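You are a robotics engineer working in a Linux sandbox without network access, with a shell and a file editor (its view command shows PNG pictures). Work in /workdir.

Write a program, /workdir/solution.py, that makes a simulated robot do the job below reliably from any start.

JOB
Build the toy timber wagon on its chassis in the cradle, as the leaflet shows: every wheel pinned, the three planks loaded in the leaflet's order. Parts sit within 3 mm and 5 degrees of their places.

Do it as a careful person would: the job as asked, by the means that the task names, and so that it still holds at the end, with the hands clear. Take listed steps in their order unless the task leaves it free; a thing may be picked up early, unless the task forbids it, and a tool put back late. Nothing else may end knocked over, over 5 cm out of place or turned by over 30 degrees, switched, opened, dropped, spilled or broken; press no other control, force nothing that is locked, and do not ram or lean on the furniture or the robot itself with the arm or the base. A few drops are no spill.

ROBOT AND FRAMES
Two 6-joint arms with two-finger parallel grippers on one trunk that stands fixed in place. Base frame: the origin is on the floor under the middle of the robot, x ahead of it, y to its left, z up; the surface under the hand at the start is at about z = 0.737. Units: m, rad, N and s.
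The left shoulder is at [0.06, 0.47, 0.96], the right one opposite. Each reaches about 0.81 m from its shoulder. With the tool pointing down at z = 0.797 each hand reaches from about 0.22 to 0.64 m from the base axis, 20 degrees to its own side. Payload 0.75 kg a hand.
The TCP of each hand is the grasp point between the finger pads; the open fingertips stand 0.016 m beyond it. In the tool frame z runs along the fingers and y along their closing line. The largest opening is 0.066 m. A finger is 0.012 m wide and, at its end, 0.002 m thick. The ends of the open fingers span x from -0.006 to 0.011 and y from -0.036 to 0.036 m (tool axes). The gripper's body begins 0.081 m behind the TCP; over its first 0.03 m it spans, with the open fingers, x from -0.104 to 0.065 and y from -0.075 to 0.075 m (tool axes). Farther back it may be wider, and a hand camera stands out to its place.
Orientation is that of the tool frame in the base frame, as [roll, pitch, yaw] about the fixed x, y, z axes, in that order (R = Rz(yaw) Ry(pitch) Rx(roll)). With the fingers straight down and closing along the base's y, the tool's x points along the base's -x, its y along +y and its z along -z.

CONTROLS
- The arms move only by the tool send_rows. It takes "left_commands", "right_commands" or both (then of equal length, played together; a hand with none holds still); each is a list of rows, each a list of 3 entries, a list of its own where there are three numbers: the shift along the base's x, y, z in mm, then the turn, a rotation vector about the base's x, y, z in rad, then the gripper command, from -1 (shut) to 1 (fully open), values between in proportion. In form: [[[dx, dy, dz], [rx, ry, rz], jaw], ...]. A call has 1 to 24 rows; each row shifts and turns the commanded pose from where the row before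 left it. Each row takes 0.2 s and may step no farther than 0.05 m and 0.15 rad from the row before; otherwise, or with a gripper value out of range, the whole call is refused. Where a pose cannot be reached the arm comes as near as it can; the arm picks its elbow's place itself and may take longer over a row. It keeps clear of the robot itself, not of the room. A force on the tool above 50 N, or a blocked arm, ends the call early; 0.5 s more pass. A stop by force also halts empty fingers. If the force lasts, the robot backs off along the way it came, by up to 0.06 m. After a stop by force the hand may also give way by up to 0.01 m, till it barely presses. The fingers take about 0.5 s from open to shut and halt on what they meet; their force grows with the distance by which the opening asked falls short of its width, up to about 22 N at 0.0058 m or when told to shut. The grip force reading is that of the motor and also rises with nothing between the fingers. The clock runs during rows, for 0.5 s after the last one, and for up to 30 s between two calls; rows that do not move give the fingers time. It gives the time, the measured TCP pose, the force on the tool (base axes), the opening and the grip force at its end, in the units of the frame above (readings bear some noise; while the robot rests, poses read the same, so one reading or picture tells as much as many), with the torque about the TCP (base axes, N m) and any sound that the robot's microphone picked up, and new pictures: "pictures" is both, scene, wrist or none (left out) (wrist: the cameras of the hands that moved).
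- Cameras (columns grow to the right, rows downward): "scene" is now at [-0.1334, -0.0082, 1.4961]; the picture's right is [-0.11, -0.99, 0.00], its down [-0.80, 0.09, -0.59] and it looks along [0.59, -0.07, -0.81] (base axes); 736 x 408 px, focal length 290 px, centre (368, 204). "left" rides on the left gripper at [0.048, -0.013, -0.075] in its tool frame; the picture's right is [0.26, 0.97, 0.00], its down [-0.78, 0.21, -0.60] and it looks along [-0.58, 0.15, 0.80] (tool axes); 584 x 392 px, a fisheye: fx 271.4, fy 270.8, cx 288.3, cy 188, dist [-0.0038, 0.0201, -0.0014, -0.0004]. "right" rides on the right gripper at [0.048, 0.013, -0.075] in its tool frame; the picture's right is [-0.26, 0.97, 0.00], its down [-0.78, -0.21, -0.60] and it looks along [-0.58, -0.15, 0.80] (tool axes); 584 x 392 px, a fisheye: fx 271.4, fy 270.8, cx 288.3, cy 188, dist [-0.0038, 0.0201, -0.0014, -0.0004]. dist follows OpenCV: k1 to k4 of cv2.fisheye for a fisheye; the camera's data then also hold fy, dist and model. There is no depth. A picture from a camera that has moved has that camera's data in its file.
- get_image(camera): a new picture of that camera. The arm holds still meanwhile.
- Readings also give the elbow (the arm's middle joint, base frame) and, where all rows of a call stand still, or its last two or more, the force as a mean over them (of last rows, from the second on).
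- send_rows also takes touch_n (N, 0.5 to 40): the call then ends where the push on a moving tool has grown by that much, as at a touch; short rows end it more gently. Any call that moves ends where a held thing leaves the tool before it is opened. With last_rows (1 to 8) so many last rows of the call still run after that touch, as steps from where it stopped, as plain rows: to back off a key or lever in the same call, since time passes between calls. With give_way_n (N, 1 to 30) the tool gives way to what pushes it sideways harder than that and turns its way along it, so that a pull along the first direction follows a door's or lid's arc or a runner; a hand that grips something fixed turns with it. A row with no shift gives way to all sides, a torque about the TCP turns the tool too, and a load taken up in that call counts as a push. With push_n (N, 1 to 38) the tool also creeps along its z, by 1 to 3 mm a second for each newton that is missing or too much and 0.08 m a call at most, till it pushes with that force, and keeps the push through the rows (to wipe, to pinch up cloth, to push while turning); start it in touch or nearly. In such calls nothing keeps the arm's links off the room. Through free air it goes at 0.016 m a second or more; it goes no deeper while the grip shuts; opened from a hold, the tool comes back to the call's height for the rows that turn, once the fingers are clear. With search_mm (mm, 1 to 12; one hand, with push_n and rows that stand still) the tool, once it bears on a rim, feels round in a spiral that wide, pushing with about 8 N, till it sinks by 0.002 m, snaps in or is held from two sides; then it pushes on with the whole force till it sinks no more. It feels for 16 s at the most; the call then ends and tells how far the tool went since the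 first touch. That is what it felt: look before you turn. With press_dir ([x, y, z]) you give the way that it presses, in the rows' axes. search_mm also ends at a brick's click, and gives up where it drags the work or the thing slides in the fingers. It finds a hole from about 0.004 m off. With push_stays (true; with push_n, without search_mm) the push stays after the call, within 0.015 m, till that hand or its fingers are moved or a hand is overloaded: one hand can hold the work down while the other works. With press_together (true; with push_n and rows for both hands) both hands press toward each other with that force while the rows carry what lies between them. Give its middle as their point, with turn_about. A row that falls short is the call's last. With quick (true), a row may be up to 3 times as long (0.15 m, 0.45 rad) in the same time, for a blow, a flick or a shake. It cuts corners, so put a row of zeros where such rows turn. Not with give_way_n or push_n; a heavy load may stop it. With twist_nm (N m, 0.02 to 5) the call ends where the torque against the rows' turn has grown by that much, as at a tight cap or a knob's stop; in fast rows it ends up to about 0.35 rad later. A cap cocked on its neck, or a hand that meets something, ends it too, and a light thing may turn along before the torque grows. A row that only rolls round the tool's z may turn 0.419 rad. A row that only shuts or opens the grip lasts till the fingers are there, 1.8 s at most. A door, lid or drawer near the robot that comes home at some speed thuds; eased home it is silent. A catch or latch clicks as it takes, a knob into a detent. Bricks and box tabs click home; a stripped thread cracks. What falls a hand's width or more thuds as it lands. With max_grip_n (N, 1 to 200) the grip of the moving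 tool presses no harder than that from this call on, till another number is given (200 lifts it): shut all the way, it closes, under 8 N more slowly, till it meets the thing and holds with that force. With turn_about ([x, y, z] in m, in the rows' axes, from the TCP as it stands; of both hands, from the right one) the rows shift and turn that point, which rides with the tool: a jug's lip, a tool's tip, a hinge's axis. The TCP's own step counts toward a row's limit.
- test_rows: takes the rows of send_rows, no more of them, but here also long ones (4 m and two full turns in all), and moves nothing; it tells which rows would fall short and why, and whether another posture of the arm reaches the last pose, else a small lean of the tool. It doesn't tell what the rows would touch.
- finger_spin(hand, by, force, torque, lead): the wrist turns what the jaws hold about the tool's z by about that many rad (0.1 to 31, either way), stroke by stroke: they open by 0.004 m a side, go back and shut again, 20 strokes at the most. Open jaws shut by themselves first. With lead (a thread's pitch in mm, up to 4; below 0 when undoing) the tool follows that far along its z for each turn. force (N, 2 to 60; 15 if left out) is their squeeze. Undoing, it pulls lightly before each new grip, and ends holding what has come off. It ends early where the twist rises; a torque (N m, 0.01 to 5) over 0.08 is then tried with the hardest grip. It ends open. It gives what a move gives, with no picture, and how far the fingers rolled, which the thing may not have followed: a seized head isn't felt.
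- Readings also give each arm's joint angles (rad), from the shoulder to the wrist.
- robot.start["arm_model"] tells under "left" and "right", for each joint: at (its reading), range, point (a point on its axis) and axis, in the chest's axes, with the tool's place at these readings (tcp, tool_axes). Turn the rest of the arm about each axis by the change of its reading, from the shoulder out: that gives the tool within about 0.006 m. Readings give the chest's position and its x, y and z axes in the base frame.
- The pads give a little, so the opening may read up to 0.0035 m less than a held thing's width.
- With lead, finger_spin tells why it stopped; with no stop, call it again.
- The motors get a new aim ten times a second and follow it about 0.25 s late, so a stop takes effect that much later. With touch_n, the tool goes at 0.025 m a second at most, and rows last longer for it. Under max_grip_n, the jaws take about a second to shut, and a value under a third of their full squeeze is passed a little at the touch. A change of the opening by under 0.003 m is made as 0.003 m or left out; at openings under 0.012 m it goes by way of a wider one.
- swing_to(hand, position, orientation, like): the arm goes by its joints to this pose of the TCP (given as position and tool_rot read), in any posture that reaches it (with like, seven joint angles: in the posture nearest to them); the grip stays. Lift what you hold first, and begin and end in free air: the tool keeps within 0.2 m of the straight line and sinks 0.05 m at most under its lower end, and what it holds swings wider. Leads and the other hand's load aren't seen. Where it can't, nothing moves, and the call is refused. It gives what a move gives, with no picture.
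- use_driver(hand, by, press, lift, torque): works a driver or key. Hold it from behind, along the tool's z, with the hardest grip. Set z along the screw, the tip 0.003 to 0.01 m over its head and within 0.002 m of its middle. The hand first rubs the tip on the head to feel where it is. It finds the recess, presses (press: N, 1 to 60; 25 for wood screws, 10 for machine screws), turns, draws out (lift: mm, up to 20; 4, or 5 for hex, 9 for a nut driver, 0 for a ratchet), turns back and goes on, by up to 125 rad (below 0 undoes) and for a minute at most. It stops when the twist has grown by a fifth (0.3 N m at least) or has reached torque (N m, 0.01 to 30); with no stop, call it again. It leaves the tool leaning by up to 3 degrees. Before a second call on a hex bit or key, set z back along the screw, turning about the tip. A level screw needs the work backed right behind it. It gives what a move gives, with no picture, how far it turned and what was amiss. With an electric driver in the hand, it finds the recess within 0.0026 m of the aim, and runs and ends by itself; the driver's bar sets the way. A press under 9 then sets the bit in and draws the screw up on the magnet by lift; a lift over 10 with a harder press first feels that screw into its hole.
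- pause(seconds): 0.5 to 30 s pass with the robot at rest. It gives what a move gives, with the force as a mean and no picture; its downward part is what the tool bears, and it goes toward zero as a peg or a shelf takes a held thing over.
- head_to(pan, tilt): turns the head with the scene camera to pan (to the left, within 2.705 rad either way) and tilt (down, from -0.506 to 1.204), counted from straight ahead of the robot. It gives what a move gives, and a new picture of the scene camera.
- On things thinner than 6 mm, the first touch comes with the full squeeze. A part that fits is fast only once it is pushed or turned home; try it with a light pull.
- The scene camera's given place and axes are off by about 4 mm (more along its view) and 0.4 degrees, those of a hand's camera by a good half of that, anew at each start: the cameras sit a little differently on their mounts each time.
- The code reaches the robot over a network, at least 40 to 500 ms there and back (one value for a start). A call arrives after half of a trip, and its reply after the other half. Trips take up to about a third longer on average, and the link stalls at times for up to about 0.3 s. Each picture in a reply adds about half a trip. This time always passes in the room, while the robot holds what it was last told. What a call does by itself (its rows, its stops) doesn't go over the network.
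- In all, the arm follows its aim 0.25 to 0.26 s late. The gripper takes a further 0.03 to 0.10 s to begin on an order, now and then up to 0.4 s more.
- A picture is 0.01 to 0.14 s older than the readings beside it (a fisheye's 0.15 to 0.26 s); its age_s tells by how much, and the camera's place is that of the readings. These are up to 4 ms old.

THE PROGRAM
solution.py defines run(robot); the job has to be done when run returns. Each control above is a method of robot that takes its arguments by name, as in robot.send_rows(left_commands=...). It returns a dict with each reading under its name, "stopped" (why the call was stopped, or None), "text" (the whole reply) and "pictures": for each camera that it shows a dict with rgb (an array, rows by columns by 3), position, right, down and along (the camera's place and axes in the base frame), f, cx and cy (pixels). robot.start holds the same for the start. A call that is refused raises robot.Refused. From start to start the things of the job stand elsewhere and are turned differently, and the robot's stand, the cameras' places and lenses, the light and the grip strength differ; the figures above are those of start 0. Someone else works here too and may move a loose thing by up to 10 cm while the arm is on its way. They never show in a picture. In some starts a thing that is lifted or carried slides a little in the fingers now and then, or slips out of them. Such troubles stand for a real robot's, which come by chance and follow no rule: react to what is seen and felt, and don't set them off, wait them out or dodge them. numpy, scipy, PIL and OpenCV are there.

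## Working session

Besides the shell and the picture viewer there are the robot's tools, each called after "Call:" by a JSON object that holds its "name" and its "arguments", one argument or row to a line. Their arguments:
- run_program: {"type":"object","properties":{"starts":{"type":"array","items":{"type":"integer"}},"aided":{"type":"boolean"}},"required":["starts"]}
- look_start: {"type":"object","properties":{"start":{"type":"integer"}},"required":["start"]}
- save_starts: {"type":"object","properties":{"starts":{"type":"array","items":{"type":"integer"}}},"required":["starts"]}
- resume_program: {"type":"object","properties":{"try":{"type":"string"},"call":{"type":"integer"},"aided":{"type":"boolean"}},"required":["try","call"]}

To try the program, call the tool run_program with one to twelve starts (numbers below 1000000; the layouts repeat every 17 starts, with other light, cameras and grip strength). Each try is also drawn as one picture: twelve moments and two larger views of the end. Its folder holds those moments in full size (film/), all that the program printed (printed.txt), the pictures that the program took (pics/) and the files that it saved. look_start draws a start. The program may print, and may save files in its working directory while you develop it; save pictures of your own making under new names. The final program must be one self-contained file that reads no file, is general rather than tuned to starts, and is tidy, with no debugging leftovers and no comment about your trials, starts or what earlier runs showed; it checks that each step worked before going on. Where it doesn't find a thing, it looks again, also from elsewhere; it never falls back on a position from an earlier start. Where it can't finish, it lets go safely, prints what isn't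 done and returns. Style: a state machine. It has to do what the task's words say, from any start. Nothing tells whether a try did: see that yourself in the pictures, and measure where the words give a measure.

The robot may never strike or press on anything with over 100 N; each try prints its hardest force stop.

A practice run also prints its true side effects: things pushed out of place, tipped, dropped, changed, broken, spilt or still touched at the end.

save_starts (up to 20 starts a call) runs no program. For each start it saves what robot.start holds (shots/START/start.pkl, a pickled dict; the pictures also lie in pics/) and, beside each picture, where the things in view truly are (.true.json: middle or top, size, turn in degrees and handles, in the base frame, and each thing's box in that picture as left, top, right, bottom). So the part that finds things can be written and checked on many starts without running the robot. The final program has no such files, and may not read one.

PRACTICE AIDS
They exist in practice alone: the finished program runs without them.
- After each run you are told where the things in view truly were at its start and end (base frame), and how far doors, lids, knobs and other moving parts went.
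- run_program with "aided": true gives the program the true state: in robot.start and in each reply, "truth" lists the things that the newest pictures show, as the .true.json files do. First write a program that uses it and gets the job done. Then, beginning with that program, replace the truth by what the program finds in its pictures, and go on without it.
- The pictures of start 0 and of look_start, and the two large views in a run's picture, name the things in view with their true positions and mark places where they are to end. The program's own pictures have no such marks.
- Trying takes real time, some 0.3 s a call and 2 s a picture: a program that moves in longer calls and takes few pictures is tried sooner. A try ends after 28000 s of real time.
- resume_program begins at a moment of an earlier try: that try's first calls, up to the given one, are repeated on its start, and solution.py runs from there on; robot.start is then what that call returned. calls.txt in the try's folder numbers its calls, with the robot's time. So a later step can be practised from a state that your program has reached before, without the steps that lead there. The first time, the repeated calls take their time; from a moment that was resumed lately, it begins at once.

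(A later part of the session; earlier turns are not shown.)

Call:
{"name": "run_program", "arguments": {
  "starts": [22,16,18,30,28,34,36,40,46,49],
  "aided": true
}}

```text
start 22: the program ran to its end; ended at 98 s after 32 calls; force stops 0; side effects: none; picture: runs/016_start22/film.png
truly, at the start (base frame, m): small wheel middle [0.429, 0.262, 0.786], turned 0.0 degrees; linchpin middle [0.424, -0.308, 0.763], turned -48.0 degrees; small wheel middle [0.428, -0.134, 0.786], turned 0.0 degrees; linchpin middle [0.372, -0.317, 0.763], turned 124.0 degrees; large wheel middle [0.526, 0.262, 0.794], turned 0.0 degrees; linchpin middle [0.336, 0.013, 0.764], turned -132.0 degrees; large wheel middle [0.525, -0.134, 0.794], turned 0.0 degrees; linchpin middle [0.594, -0.113, 0.763], turned -160.0 degrees; wagon bolster middle [0.5, 0.206, 0.767], turned 161.0 degrees; wagon bolster middle [0.362, -0.236, 0.767], turned 56.0 degrees; wagon stake middle [0.413, -0.264, 0.797], turned -90.0 degrees; wagon stake middle [0.457, -0.264, 0.797], turned -90.0 degrees; wagon stake middle [0.5, -0.264, 0.797], turned -90.0 degrees; wagon stake middle [0.544, -0.264, 0.797], turned -90.0 degrees; dark toy plank middle [0.478, 0.344, 0.771], turned -90.0 degrees; pale toy plank middle [0.478, 0.419, 0.771], turned -90.0 degrees
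truly, at the end (base frame, m): small wheel middle [0.429, 0.262, 0.786], turned 0.0 degrees; linchpin middle [0.424, -0.308, 0.763], turned -48.0 degrees; small wheel middle [0.428, -0.134, 0.786], turned 0.0 degrees; linchpin middle [0.372, -0.317, 0.763], turned 124.0 degrees; large wheel middle [0.526, 0.262, 0.794], turned 0.0 degrees; linchpin middle [0.336, 0.013, 0.764], turned -132.0 degrees; large wheel middle [0.525, -0.134, 0.794], turned 0.0 degrees; linchpin middle [0.594, -0.113, 0.763], turned -160.0 degrees; wagon bolster middle [0.5, 0.206, 0.767], turned 161.0 degrees; wagon bolster middle [0.362, -0.236, 0.767], turned 56.0 degrees; wagon stake middle [0.413, -0.264, 0.797], turned -90.0 degrees; wagon stake middle [0.457, -0.264, 0.797], turned -90.0 degrees; wagon stake middle [0.5, -0.264, 0.797], turned -90.0 degrees; wagon stake middle [0.544, -0.264, 0.797], turned -90.0 degrees; dark toy plank middle [0.478, 0.344, 0.771], turned -90.0 degrees; pale toy plank middle [0.478, 0.419, 0.771], turned -90.0 degrees
n g
    r=f(*a,**k)
  File "solution.py", line 1954, in take_stock
    Search(self.site, self.arms).scan(views)
    ~~~~~~~~~~~~~~~~~~~~~~~~~~~~~~~~~^^^^^^^
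  File "solution.py", line 1477, in scan
    self.examine(self.site.lost(kind)[0], place)
    ~~~~~~~~~~~~^^^^^^^^^^^^^^^^^^^^^^^^^^^^^^^^
  File "solution.py", line 1468, in examine
    sure, place = Finder(self.site, part.kind, views).identify(spot, hunch) if views else (0, None)
                  ~~~~~~~~~~~~~~~~~~~~~~~~~~~~~~~~~~~~~~~~~~~~^^^^^^^^^^^^^
  File "solution.py", line 2198, in g
    if after: after(r,b,*a,**k)
              ~~~~~^^^^^^^^^^^^
TypeError: hook.<locals>.<lambda>() takes 4 positional arguments but 5 were given

seated 0 calls 32 clock 98 cpu 25

start 16: the program ran to its end; ended at 106 s after 38 calls; force stops 0; side effects: none; picture: runs/016_start16/film.png
truly, at the start (base frame, m): small wheel middle [0.3, 0.28, 0.775], turned 14.0 degrees; small wheel middle [0.395, -0.102, 0.775], turned 14.0 degrees; linchpin middle [0.602, -0.159, 0.752], turned -123.0 degrees; large wheel middle [0.394, 0.303, 0.783], turned 14.0 degrees; linchpin middle [0.576, -0.012, 0.752], turned 169.0 degrees; large wheel middle [0.488, -0.079, 0.783], turned 14.0 degrees; linchpin middle [0.445, -0.121, 0.752], turned 85.0 degrees; wagon bolster middle [0.281, 0.198, 0.756], turned -77.0 degrees; wagon bolster middle [0.611, -0.071, 0.756], turned -113.0 degrees; wagon stake middle [0.412, -0.232, 0.786], turned -76.0 degrees; wagon stake middle [0.454, -0.221, 0.786], turned -76.0 degrees; wagon stake middle [0.496, -0.211, 0.786], turned -76.0 degrees; wagon stake middle [0.538, -0.201, 0.786], turned -76.0 degrees; dark toy plank middle [0.327, 0.371, 0.76], turned -76.0 degrees; pale toy plank middle [0.309, 0.444, 0.76], turned -76.0 degrees; reddish toy plank middle [0.479, 0.389, 0.76], turned 14.0 degrees
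truly, at the end (base frame, m): small wheel middle [0.3, 0.28, 0.775], turned 14.0 degrees; linchpin middle [0.592, 0.026, 0.752], turned -115.0 degrees; small wheel middle [0.395, -0.102, 0.775], turned 14.0 degrees; linchpin middle [0.602, -0.159, 0.752], turned -123.0 degrees; large wheel middle [0.394, 0.303, 0.783], turned 14.0 degrees; linchpin middle [0.576, -0.012, 0.752], turned 169.0 degrees; large wheel middle [0.488, -0.079, 0.783], turned 14.0 degrees; linchpin middle [0.445, -0.121, 0.752], turned 85.0 degrees; wagon bolster middle [0.281, 0.198, 0.756], turned -77.0 degrees; wagon bolster middle [0.611, -0.071, 0.756], turned -113.0 degrees; wagon stake middle [0.412, -0.232, 0.786], turned -76.0 degrees; wagon stake middle [0.454, -0.221, 0.786], turned -76.0 degrees; wagon stake middle [0.496, -0.211, 0.786], turned -76.0 degrees; wagon stake middle [0.538, -0.201, 0.786], turned -76.0 degrees; dark toy plank middle [0.327, 0.371, 0.76], turned -76.0 degrees; pale toy plank middle [0.309, 0.444, 0.76], turned -76.0 degrees
n g
    r=f(*a,**k)
  File "solution.py", line 1954, in take_stock
    Search(self.site, self.arms).scan(views)
    ~~~~~~~~~~~~~~~~~~~~~~~~~~~~~~~~~^^^^^^^
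  File "solution.py", line 1477, in scan
    self.examine(self.site.lost(kind)[0], place)
    ~~~~~~~~~~~~^^^^^^^^^^^^^^^^^^^^^^^^^^^^^^^^
  File "solution.py", line 1468, in examine
    sure, place = Finder(self.site, part.kind, views).identify(spot, hunch) if views else (0, None)
                  ~~~~~~~~~~~~~~~~~~~~~~~~~~~~~~~~~~~~~~~~~~~~^^^^^^^^^^^^^
  File "solution.py", line 2198, in g
    if after: after(r,b,*a,**k)
              ~~~~~^^^^^^^^^^^^
TypeError: hook.<locals>.<lambda>() takes 4 positional arguments but 5 were given

seated 0 calls 38 clock 106 cpu 25

start 18: the program ran to its end; ended at 93 s after 32 calls; force stops 0; side effects: none; picture: runs/016_start18/film.png
truly, at the start (base frame, m): small wheel middle [0.485, 0.211, 0.789], turned -11.0 degrees; linchpin middle [0.44, -0.496, 0.755], turned 99.0 degrees; small wheel middle [0.41, -0.177, 0.789], turned -11.0 degrees; linchpin middle [0.466, -0.221, 0.766], turned 67.0 degrees; large wheel middle [0.58, 0.193, 0.797], turned -11.0 degrees; linchpin middle [0.405, -0.341, 0.766], turned 74.0 degrees; large wheel middle [0.505, -0.195, 0.797], turned -11.0 degrees; linchpin middle [0.351, -0.319, 0.766], turned 27.0 degrees; wagon bolster middle [0.415, 0.063, 0.77], turned -120.0 degrees; wagon bolster middle [0.593, -0.159, 0.77], turned 63.0 degrees; wagon stake middle [0.371, -0.302, 0.8], turned -101.0 degrees; wagon stake middle [0.414, -0.31, 0.8], turned -101.0 degrees; wagon stake middle [0.456, -0.318, 0.8], turned -101.0 degrees; wagon stake middle [0.499, -0.326, 0.8], turned -101.0 degrees; dark toy plank middle [0.548, 0.282, 0.774], turned -101.0 degrees; pale toy plank middle [0.562, 0.356, 0.774], turned -101.0 degrees
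truly, at the end (base frame, m): small wheel middle [0.485, 0.211, 0.789], turned -11.0 degrees; linchpin middle [0.44, -0.496, 0.755], turned 99.0 degrees; small wheel middle [0.41, -0.177, 0.789], turned -11.0 degrees; linchpin middle [0.466, -0.221, 0.766], turned 67.0 degrees; large wheel middle [0.58, 0.193, 0.797], turned -11.0 degrees; linchpin middle [0.405, -0.341, 0.766], turned 74.0 degrees; large wheel middle [0.505, -0.195, 0.797], turned -11.0 degrees; linchpin middle [0.351, -0.319, 0.766], turned 27.0 degrees; wagon bolster middle [0.415, 0.063, 0.77], turned -120.0 degrees; wagon bolster middle [0.593, -0.159, 0.77], turned 63.0 degrees; wagon stake middle [0.371, -0.302, 0.8], turned -101.0 degrees; wagon stake middle [0.414, -0.31, 0.8], turned -101.0 degrees; wagon stake middle [0.456, -0.318, 0.8], turned -101.0 degrees; wagon stake middle [0.499, -0.326, 0.8], turned -101.0 degrees; dark toy plank middle [0.548, 0.282, 0.774], turned -101.0 degrees; pale toy plank middle [0.562, 0.356, 0.774], turned -101.0 degrees
n g
    r=f(*a,**k)
  File "solution.py", line 1954, in take_stock
    Search(self.site, self.arms).scan(views)
    ~~~~~~~~~~~~~~~~~~~~~~~~~~~~~~~~~^^^^^^^
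  File "solution.py", line 1477, in scan
    self.examine(self.site.lost(kind)[0], place)
    ~~~~~~~~~~~~^^^^^^^^^^^^^^^^^^^^^^^^^^^^^^^^
  File "solution.py", line 1468, in examine
    sure, place = Finder(self.site, part.kind, views).identify(spot, hunch) if views else (0, None)
                  ~~~~~~~~~~~~~~~~~~~~~~~~~~~~~~~~~~~~~~~~~~~~^^^^^^^^^^^^^
  File "solution.py", line 2198, in g
    if after: after(r,b,*a,**k)
              ~~~~~^^^^^^^^^^^^
TypeError: hook.<locals>.<lambda>() takes 4 positional arguments but 5 were given

seated 0 calls 32 clock 93 cpu 23

start 30: the program ran to its end; ended at 109 s after 36 calls; force stops 0; side effects: none; picture: runs/016_start30/film.png
truly, at the start (base frame, m): small wheel middle [0.399, 0.289, 0.787], turned -44.0 degrees; linchpin middle [0.553, -0.199, 0.763], turned -78.0 degrees; small wheel middle [0.436, -0.116, 0.787], turned -44.0 degrees; linchpin middle [0.346, 0.084, 0.763], turned 116.0 degrees; large wheel middle [0.498, 0.298, 0.795], turned -119.0 degrees; linchpin middle [0.41, -0.295, 0.763], turned -119.0 degrees; large wheel middle [0.535, -0.107, 0.795], turned -119.0 degrees; linchpin middle [0.565, -0.013, 0.763], turned 81.0 degrees; wagon bolster middle [0.333, 0.165, 0.768], turned 111.0 degrees; wagon bolster middle [0.369, -0.016, 0.768], turned 158.0 degrees; wagon stake middle [0.433, -0.251, 0.798], turned -85.0 degrees; wagon stake middle [0.478, -0.247, 0.798], turned -85.0 degrees; wagon stake middle [0.522, -0.243, 0.798], turned -85.0 degrees; wagon stake middle [0.567, -0.239, 0.798], turned -85.0 degrees; dark toy plank middle [0.441, 0.378, 0.772], turned -85.0 degrees; pale toy plank middle [0.434, 0.455, 0.772], turned -85.0 degrees
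truly, at the end (base frame, m): small wheel middle [0.399, 0.289, 0.787], turned -44.0 degrees; small wheel middle [0.436, -0.116, 0.787], turned -44.0 degrees; linchpin middle [0.346, 0.084, 0.763], turned 116.0 degrees; large wheel middle [0.498, 0.298, 0.795], turned -119.0 degrees; linchpin middle [0.41, -0.295, 0.763], turned -119.0 degrees; large wheel middle [0.535, -0.107, 0.795], turned -119.0 degrees; wagon bolster middle [0.333, 0.165, 0.768], turned 111.0 degrees; wagon bolster middle [0.369, -0.016, 0.768], turned 158.0 degrees; wagon stake middle [0.433, -0.251, 0.798], turned -85.0 degrees; wagon stake middle [0.478, -0.247, 0.798], turned -85.0 degrees; wagon stake middle [0.522, -0.243, 0.798], turned -85.0 degrees; wagon stake middle [0.567, -0.239, 0.798], turned -85.0 degrees; dark toy plank middle [0.441, 0.378, 0.772], turned -85.0 degrees; pale toy plank middle [0.434, 0.455, 0.772], turned -85.0 degrees; reddish toy plank middle [0.598, 0.372, 0.772], turned 5.0 degrees; wagon jig board middle [0.502, 0.094, 0.782], turned -85.0 degrees
n g
    r=f(*a,**k)
  File "solution.py", line 1954, in take_stock
    Search(self.site, self.arms).scan(views)
    ~~~~~~~~~~~~~~~~~~~~~~~~~~~~~~~~~^^^^^^^
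  File "solution.py", line 1477, in scan
    self.examine(self.site.lost(kind)[0], place)
    ~~~~~~~~~~~~^^^^^^^^^^^^^^^^^^^^^^^^^^^^^^^^
  File "solution.py", line 1468, in examine
    sure, place = Finder(self.site, part.kind, views).identify(spot, hunch) if views else (0, None)
                  ~~~~~~~~~~~~~~~~~~~~~~~~~~~~~~~~~~~~~~~~~~~~^^^^^^^^^^^^^
  File "solution.py", line 2198, in g
    if after: after(r,b,*a,**k)
              ~~~~~^^^^^^^^^^^^
TypeError: hook.<locals>.<lambda>() takes 4 positional arguments but 5 were given

seated 0 calls 36 clock 109 cpu 25

start 28: the program ran to its end; ended at 102 s after 34 calls; force stops 0; side effects: none; picture: runs/016_start28/film.png
truly, at the start (base frame, m): small wheel middle [0.403, 0.15, 0.78], turned -171.0 degrees; linchpin middle [0.596, -0.335, 0.757], turned -175.0 degrees; small wheel middle [0.443, -0.245, 0.78], turned -171.0 degrees; linchpin middle [0.464, -0.447, 0.757], turned 78.0 degrees; large wheel middle [0.499, 0.16, 0.788], turned 6.0 degrees; linchpin middle [0.638, -0.268, 0.757], turned -135.0 degrees; large wheel middle [0.54, -0.235, 0.788], turned 6.0 degrees; linchpin middle [0.502, -0.422, 0.757], turned -69.0 degrees; wagon bolster middle [0.366, -0.255, 0.761], turned -93.0 degrees; wagon bolster middle [0.679, -0.217, 0.761], turned 112.0 degrees; wagon stake middle [0.442, -0.377, 0.791], turned -84.0 degrees; wagon stake middle [0.486, -0.373, 0.791], turned -84.0 degrees; wagon stake middle [0.529, -0.368, 0.791], turned -84.0 degrees; wagon stake middle [0.573, -0.364, 0.791], turned -84.0 degrees; dark toy plank middle [0.442, 0.237, 0.765], turned -84.0 degrees; pale toy plank middle [0.435, 0.312, 0.765], turned -84.0 degrees
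truly, at the end (base frame, m): small wheel middle [0.403, 0.15, 0.78], turned -171.0 degrees; small wheel middle [0.443, -0.245, 0.78], turned -171.0 degrees; linchpin middle [0.464, -0.447, 0.757], turned 78.0 degrees; large wheel middle [0.499, 0.16, 0.788], turned 6.0 degrees; linchpin middle [0.638, -0.268, 0.757], turned -135.0 degrees; large wheel middle [0.54, -0.235, 0.788], turned 6.0 degrees; linchpin middle [0.502, -0.422, 0.757], turned -69.0 degrees; wagon bolster middle [0.366, -0.255, 0.761], turned -93.0 degrees; wagon bolster middle [0.679, -0.217, 0.761], turned 112.0 degrees; wagon stake middle [0.442, -0.377, 0.791], turned -84.0 degrees; wagon stake middle [0.529, -0.368, 0.791], turned -84.0 degrees; wagon stake middle [0.573, -0.364, 0.791], turned -84.0 degrees; dark toy plank middle [0.442, 0.237, 0.765], turned -84.0 degrees; pale toy plank middle [0.435, 0.312, 0.765], turned -84.0 degrees; reddish toy plank middle [0.596, 0.233, 0.765], turned 6.0 degrees; wagon jig board middle [0.505, -0.039, 0.776], turned -84.0 degrees
n g
    r=f(*a,**k)
  File "solution.py", line 1954, in take_stock
    Search(self.site, self.arms).scan(views)
    ~~~~~~~~~~~~~~~~~~~~~~~~~~~~~~~~~^^^^^^^
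  File "solution.py", line 1477, in scan
    self.examine(self.site.lost(kind)[0], place)
    ~~~~~~~~~~~~^^^^^^^^^^^^^^^^^^^^^^^^^^^^^^^^
  File "solution.py", line 1468, in examine
    sure, place = Finder(self.site, part.kind, views).identify(spot, hunch) if views else (0, None)
                  ~~~~~~~~~~~~~~~~~~~~~~~~~~~~~~~~~~~~~~~~~~~~^^^^^^^^^^^^^
  File "solution.py", line 2198, in g
    if after: after(r,b,*a,**k)
              ~~~~~^^^^^^^^^^^^
TypeError: hook.<locals>.<lambda>() takes 4 positional arguments but 5 were given

seated 0 calls 34 clock 101 cpu 23

start 34: the program ran to its end; ended at 100 s after 36 calls; force stops 0; side effects: none; picture: runs/016_start34/film.png
truly, at the start (base frame, m): small wheel middle [0.488, 0.114, 0.776], turned -143.0 degrees; linchpin middle [0.501, -0.325, 0.769], turned 81.0 degrees; small wheel middle [0.446, -0.269, 0.776], turned -143.0 degrees; linchpin middle [0.393, -0.13, 0.754], turned 161.0 degrees; large wheel middle [0.582, 0.103, 0.784], turned -6.0 degrees; large wheel middle [0.539, -0.279, 0.784], turned -6.0 degrees; linchpin middle [0.641, -0.293, 0.754], turned 96.0 degrees; wagon bolster middle [0.428, -0.036, 0.758], turned 102.0 degrees; wagon bolster middle [0.433, 0.056, 0.758], turned -21.0 degrees; wagon stake middle [0.417, -0.393, 0.787], turned -96.0 degrees; wagon stake middle [0.459, -0.398, 0.787], turned -96.0 degrees; dark toy plank middle [0.544, 0.188, 0.762], turned -96.0 degrees; pale toy plank middle [0.552, 0.261, 0.762], turned -96.0 degrees; reddish toy plank middle [0.688, 0.153, 0.762], turned -6.0 degrees; wagon chassis middle [0.574, -0.09, 0.795], turned -96.0 degrees; wagon jig board middle [0.546, -0.086, 0.772], turned -96.0 degrees
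truly, at the end (base frame, m): small wheel middle [0.488, 0.114, 0.776], turned -143.0 degrees; linchpin middle [0.501, -0.325, 0.769], turned 81.0 degrees; small wheel middle [0.446, -0.269, 0.776], turned -143.0 degrees; linchpin middle [0.393, -0.13, 0.754], turned 161.0 degrees; large wheel middle [0.582, 0.103, 0.784], turned -6.0 degrees; linchpin middle [0.692, -0.243, 0.75], turned 81.0 degrees; large wheel middle [0.539, -0.279, 0.784], turned -6.0 degrees; linchpin middle [0.641, -0.293, 0.754], turned 96.0 degrees; wagon bolster middle [0.428, -0.036, 0.758], turned 102.0 degrees; wagon bolster middle [0.433, 0.056, 0.758], turned -21.0 degrees; wagon stake middle [0.417, -0.393, 0.787], turned -96.0 degrees; wagon stake middle [0.459, -0.398, 0.787], turned -96.0 degrees; dark toy plank middle [0.544, 0.188, 0.762], turned -96.0 degrees; pale toy plank middle [0.552, 0.261, 0.762], turned -96.0 degrees; reddish toy plank middle [0.688, 0.153, 0.762], turned -6.0 degrees; wagon jig board middle [0.546, -0.086, 0.772], turned -96.0 degrees
n g
    r=f(*a,**k)
  File "solution.py", line 1954, in take_stock
    Search(self.site, self.arms).scan(views)
    ~~~~~~~~~~~~~~~~~~~~~~~~~~~~~~~~~^^^^^^^
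  File "solution.py", line 1477, in scan
    self.examine(self.site.lost(kind)[0], place)
    ~~~~~~~~~~~~^^^^^^^^^^^^^^^^^^^^^^^^^^^^^^^^
  File "solution.py", line 1468, in examine
    sure, place = Finder(self.site, part.kind, views).identify(spot, hunch) if views else (0, None)
                  ~~~~~~~~~~~~~~~~~~~~~~~~~~~~~~~~~~~~~~~~~~~~^^^^^^^^^^^^^
  File "solution.py", line 2198, in g
    if after: after(r,b,*a,**k)
              ~~~~~^^^^^^^^^^^^
TypeError: hook.<locals>.<lambda>() takes 4 positional arguments but 5 were given

seated 0 calls 36 clock 100 cpu 21

start 36: the program ran to its end; ended at 117 s after 36 calls; force stops 0; side effects: none; picture: runs/016_start36/film.png
truly, at the start (base frame, m): small wheel middle [0.295, 0.328, 0.776], turned 15.0 degrees; linchpin middle [0.274, 0.128, 0.753], turned -127.0 degrees; small wheel middle [0.395, -0.049, 0.776], turned 15.0 degrees; linchpin middle [0.39, -0.198, 0.753], turned 174.0 degrees; large wheel middle [0.387, 0.353, 0.783], turned 15.0 degrees; linchpin middle [0.482, 0.059, 0.753], turned -18.0 degrees; large wheel middle [0.487, -0.025, 0.783], turned 15.0 degrees; linchpin middle [0.485, -0.209, 0.753], turned 27.0 degrees; wagon bolster middle [0.279, 0.254, 0.757], turned -149.0 degrees; wagon bolster middle [0.401, 0.283, 0.757], turned 11.0 degrees; wagon stake middle [0.414, -0.178, 0.787], turned -75.0 degrees; wagon stake middle [0.456, -0.167, 0.787], turned -75.0 degrees; wagon stake middle [0.497, -0.156, 0.787], turned -75.0 degrees; wagon stake middle [0.539, -0.145, 0.787], turned -75.0 degrees; dark toy plank middle [0.321, 0.419, 0.761], turned -75.0 degrees; pale toy plank middle [0.301, 0.491, 0.761], turned -75.0 degrees
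truly, at the end (base frame, m): small wheel middle [0.295, 0.328, 0.776], turned 15.0 degrees; linchpin middle [0.274, 0.128, 0.753], turned -127.0 degrees; small wheel middle [0.395, -0.049, 0.776], turned 15.0 degrees; linchpin middle [0.39, -0.198, 0.753], turned 174.0 degrees; large wheel middle [0.387, 0.353, 0.783], turned 15.0 degrees; large wheel middle [0.487, -0.025, 0.783], turned 15.0 degrees; linchpin middle [0.485, -0.209, 0.753], turned 27.0 degrees; wagon bolster middle [0.279, 0.254, 0.757], turned -149.0 degrees; wagon bolster middle [0.401, 0.283, 0.757], turned 11.0 degrees; wagon stake middle [0.414, -0.178, 0.787], turned -75.0 degrees; wagon stake middle [0.456, -0.167, 0.787], turned -75.0 degrees; wagon stake middle [0.497, -0.156, 0.787], turned -75.0 degrees; wagon stake middle [0.539, -0.145, 0.787], turned -75.0 degrees; dark toy plank middle [0.321, 0.419, 0.761], turned -75.0 degrees; pale toy plank middle [0.301, 0.491, 0.761], turned -75.0 degrees; reddish toy plank middle [0.47, 0.439, 0.761], turned 15.0 degrees
n g
    r=f(*a,**k)
  File "solution.py", line 1954, in take_stock
    Search(self.site, self.arms).scan(views)
    ~~~~~~~~~~~~~~~~~~~~~~~~~~~~~~~~~^^^^^^^
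  File "solution.py", line 1477, in scan
    self.examine(self.site.lost(kind)[0], place)
    ~~~~~~~~~~~~^^^^^^^^^^^^^^^^^^^^^^^^^^^^^^^^
  File "solution.py", line 1468, in examine
    sure, place = Finder(self.site, part.kind, views).identify(spot, hunch) if views else (0, None)
                  ~~~~~~~~~~~~~~~~~~~~~~~~~~~~~~~~~~~~~~~~~~~~^^^^^^^^^^^^^
  File "solution.py", line 2198, in g
    if after: after(r,b,*a,**k)
              ~~~~~^^^^^^^^^^^^
TypeError: hook.<locals>.<lambda>() takes 4 positional arguments but 5 were given

seated 0 calls 36 clock 116 cpu 25

start 40: the program ran to its end; ended at 97 s after 33 calls; force stops 0; side effects: none; picture: runs/016_start40/film.png
truly, at the start (base frame, m): small wheel middle [0.373, 0.23, 0.781], turned 6.0 degrees; linchpin middle [0.618, -0.09, 0.758], turned 150.0 degrees; small wheel middle [0.413, -0.163, 0.781], turned 6.0 degrees; linchpin middle [0.321, -0.047, 0.758], turned 50.0 degrees; large wheel middle [0.469, 0.24, 0.789], turned 6.0 degrees; linchpin middle [0.41, -0.323, 0.758], turned -62.0 degrees; large wheel middle [0.509, -0.154, 0.789], turned 6.0 degrees; linchpin middle [0.444, -0.089, 0.758], turned -59.0 degrees; wagon bolster middle [0.412, 0.168, 0.762], turned 36.0 degrees; wagon bolster middle [0.383, -0.076, 0.762], turned 6.0 degrees; wagon stake middle [0.412, -0.294, 0.792], turned -84.0 degrees; wagon stake middle [0.455, -0.29, 0.792], turned -84.0 degrees; wagon stake middle [0.498, -0.286, 0.792], turned -84.0 degrees; wagon stake middle [0.541, -0.281, 0.792], turned -84.0 degrees; dark toy plank middle [0.413, 0.316, 0.766], turned -84.0 degrees; pale toy plank middle [0.405, 0.391, 0.766], turned -84.0 degrees
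truly, at the end (base frame, m): small wheel middle [0.373, 0.23, 0.781], turned 6.0 degrees; linchpin middle [0.618, -0.09, 0.758], turned 150.0 degrees; small wheel middle [0.413, -0.163, 0.781], turned 6.0 degrees; linchpin middle [0.321, -0.047, 0.758], turned 50.0 degrees; large wheel middle [0.469, 0.24, 0.789], turned 6.0 degrees; linchpin middle [0.41, -0.323, 0.758], turned -62.0 degrees; large wheel middle [0.509, -0.154, 0.789], turned 6.0 degrees; linchpin middle [0.444, -0.089, 0.758], turned -59.0 degrees; wagon bolster middle [0.412, 0.168, 0.762], turned 36.0 degrees; wagon bolster middle [0.383, -0.076, 0.762], turned 6.0 degrees; wagon stake middle [0.412, -0.294, 0.792], turned -84.0 degrees; wagon stake middle [0.455, -0.29, 0.792], turned -84.0 degrees; wagon stake middle [0.498, -0.286, 0.792], turned -84.0 degrees; wagon stake middle [0.541, -0.281, 0.792], turned -84.0 degrees; dark toy plank middle [0.413, 0.316, 0.766], turned -84.0 degrees; pale toy plank middle [0.405, 0.391, 0.766], turned -84.0 degrees
n g
    r=f(*a,**k)
  File "solution.py", line 1954, in take_stock
    Search(self.site, self.arms).scan(views)
    ~~~~~~~~~~~~~~~~~~~~~~~~~~~~~~~~~^^^^^^^
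  File "solution.py", line 1477, in scan
    self.examine(self.site.lost(kind)[0], place)
    ~~~~~~~~~~~~^^^^^^^^^^^^^^^^^^^^^^^^^^^^^^^^
  File "solution.py", line 1468, in examine
    sure, place = Finder(self.site, part.kind, views).identify(spot, hunch) if views else (0, None)
                  ~~~~~~~~~~~~~~~~~~~~~~~~~~~~~~~~~~~~~~~~~~~~^^^^^^^^^^^^^
  File "solution.py", line 2198, in g
    if after: after(r,b,*a,**k)
              ~~~~~^^^^^^^^^^^^
TypeError: hook.<locals>.<lambda>() takes 4 positional arguments but 5 were given

seated 0 calls 33 clock 97 cpu 23

start 46: the program ran to its end; ended at 93 s after 32 calls; force stops 0; side effects: none; picture: runs/016_start46/film.png
truly, at the start (base frame, m): small wheel middle [0.418, 0.246, 0.778], turned -171.0 degrees; linchpin middle [0.365, -0.1, 0.755], turned -5.0 degrees; small wheel middle [0.401, -0.141, 0.778], turned -171.0 degrees; linchpin middle [0.329, -0.193, 0.755], turned 95.0 degrees; large wheel middle [0.512, 0.242, 0.785], turned -3.0 degrees; linchpin middle [0.577, -0.318, 0.755], turned -45.0 degrees; large wheel middle [0.496, -0.145, 0.785], turned -3.0 degrees; linchpin middle [0.481, -0.342, 0.755], turned 56.0 degrees; wagon bolster middle [0.356, 0.138, 0.759], turned -56.0 degrees; wagon bolster middle [0.445, 0.194, 0.759], turned -174.0 degrees; wagon stake middle [0.381, -0.268, 0.788], turned -92.0 degrees; wagon stake middle [0.424, -0.27, 0.788], turned -92.0 degrees; wagon stake middle [0.466, -0.272, 0.788], turned -92.0 degrees; wagon stake middle [0.509, -0.273, 0.788], turned -92.0 degrees; dark toy plank middle [0.469, 0.325, 0.763], turned -92.0 degrees; pale toy plank middle [0.472, 0.398, 0.763], turned -92.0 degrees
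truly, at the end (base frame, m): small wheel middle [0.418, 0.246, 0.778], turned -171.0 degrees; linchpin middle [0.365, -0.1, 0.755], turned -5.0 degrees; small wheel middle [0.401, -0.141, 0.778], turned -171.0 degrees; linchpin middle [0.329, -0.193, 0.755], turned 95.0 degrees; large wheel middle [0.512, 0.242, 0.785], turned -3.0 degrees; linchpin middle [0.577, -0.318, 0.755], turned -45.0 degrees; large wheel middle [0.496, -0.145, 0.785], turned -3.0 degrees; linchpin middle [0.481, -0.342, 0.755], turned 56.0 degrees; wagon bolster middle [0.356, 0.138, 0.759], turned -56.0 degrees; wagon bolster middle [0.445, 0.194, 0.759], turned -174.0 degrees; wagon stake middle [0.381, -0.268, 0.788], turned -92.0 degrees; wagon stake middle [0.424, -0.27, 0.788], turned -92.0 degrees; wagon stake middle [0.466, -0.272, 0.788], turned -92.0 degrees; wagon stake middle [0.509, -0.273, 0.788], turned -92.0 degrees; dark toy plank middle [0.469, 0.325, 0.763], turned -92.0 degrees; pale toy plank middle [0.472, 0.398, 0.763], turned -92.0 degrees
n g
    r=f(*a,**k)
  File "solution.py", line 1954, in take_stock
    Search(self.site, self.arms).scan(views)
    ~~~~~~~~~~~~~~~~~~~~~~~~~~~~~~~~~^^^^^^^
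  File "solution.py", line 1477, in scan
    self.examine(self.site.lost(kind)[0], place)
    ~~~~~~~~~~~~^^^^^^^^^^^^^^^^^^^^^^^^^^^^^^^^
  File "solution.py", line 1468, in examine
    sure, place = Finder(self.site, part.kind, views).identify(spot, hunch) if views else (0, None)
                  ~~~~~~~~~~~~~~~~~~~~~~~~~~~~~~~~~~~~~~~~~~~~^^^^^^^^^^^^^
  File "solution.py", line 2198, in g
    if after: after(r,b,*a,**k)
              ~~~~~^^^^^^^^^^^^
TypeError: hook.<locals>.<lambda>() takes 4 positional arguments but 5 were given

seated 0 calls 32 clock 93 cpu 22

start 49: the program ran to its end; ended at 104 s after 37 calls; force stops 0; side effects: none; picture: runs/016_start49/film.png
truly, at the start (base frame, m): small wheel middle [0.52, 0.155, 0.783], turned -1.0 degrees; linchpin middle [0.453, -0.257, 0.759], turned -42.0 degrees; small wheel middle [0.511, -0.25, 0.783], turned -1.0 degrees; linchpin middle [0.734, -0.294, 0.759], turned 124.0 degrees; large wheel middle [0.619, 0.152, 0.791], turned -116.0 degrees; large wheel middle [0.609, -0.252, 0.791], turned -116.0 degrees; linchpin middle [0.459, -0.22, 0.759], turned -76.0 degrees; wagon bolster middle [0.464, 0.043, 0.763], turned 111.0 degrees; wagon bolster middle [0.468, -0.184, 0.763], turned -173.0 degrees; wagon stake middle [0.493, -0.383, 0.794], turned -91.0 degrees; wagon stake middle [0.537, -0.384, 0.794], turned -91.0 degrees; wagon stake middle [0.582, -0.385, 0.794], turned -91.0 degrees; wagon stake middle [0.626, -0.386, 0.794], turned -91.0 degrees; dark toy plank middle [0.571, 0.237, 0.767], turned -91.0 degrees; pale toy plank middle [0.573, 0.314, 0.767], turned -91.0 degrees; reddish toy plank middle [0.726, 0.214, 0.767], turned -1.0 degrees
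truly, at the end (base frame, m): small wheel middle [0.52, 0.155, 0.783], turned -1.0 degrees; linchpin middle [0.453, -0.257, 0.759], turned -42.0 degrees; small wheel middle [0.511, -0.25, 0.783], turned -1.0 degrees; large wheel middle [0.619, 0.152, 0.791], turned -116.0 degrees; linchpin middle [0.481, -0.051, 0.759], turned 127.0 degrees; large wheel middle [0.609, -0.252, 0.791], turned -116.0 degrees; linchpin middle [0.459, -0.22, 0.759], turned -76.0 degrees; wagon bolster middle [0.464, 0.043, 0.763], turned 111.0 degrees; wagon bolster middle [0.468, -0.184, 0.763], turned -173.0 degrees; wagon stake middle [0.493, -0.383, 0.794], turned -91.0 degrees; wagon stake middle [0.537, -0.384, 0.794], turned -91.0 degrees; wagon stake middle [0.582, -0.385, 0.794], turned -91.0 degrees; wagon stake middle [0.626, -0.386, 0.794], turned -91.0 degrees; dark toy plank middle [0.571, 0.237, 0.767], turned -91.0 degrees; pale toy plank middle [0.573, 0.314, 0.767], turned -91.0 degrees; reddish toy plank middle [0.726, 0.214, 0.767], turned -1.0 degrees
n g
    r=f(*a,**k)
  File "solution.py", line 1954, in take_stock
    Search(self.site, self.arms).scan(views)
    ~~~~~~~~~~~~~~~~~~~~~~~~~~~~~~~~~^^^^^^^
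  File "solution.py", line 1477, in scan
    self.examine(self.site.lost(kind)[0], place)
    ~~~~~~~~~~~~^^^^^^^^^^^^^^^^^^^^^^^^^^^^^^^^
  File "solution.py", line 1468, in examine
    sure, place = Finder(self.site, part.kind, views).identify(spot, hunch) if views else (0, None)
                  ~~~~~~~~~~~~~~~~~~~~~~~~~~~~~~~~~~~~~~~~~~~~^^^^^^^^^^^^^
  File "solution.py", line 2198, in g
    if after: after(r,b,*a,**k)
              ~~~~~^^^^^^^^^^^^
TypeError: hook.<locals>.<lambda>() takes 4 positional arguments but 5 were given

seated 0 calls 37 clock 103 cpu 25
```

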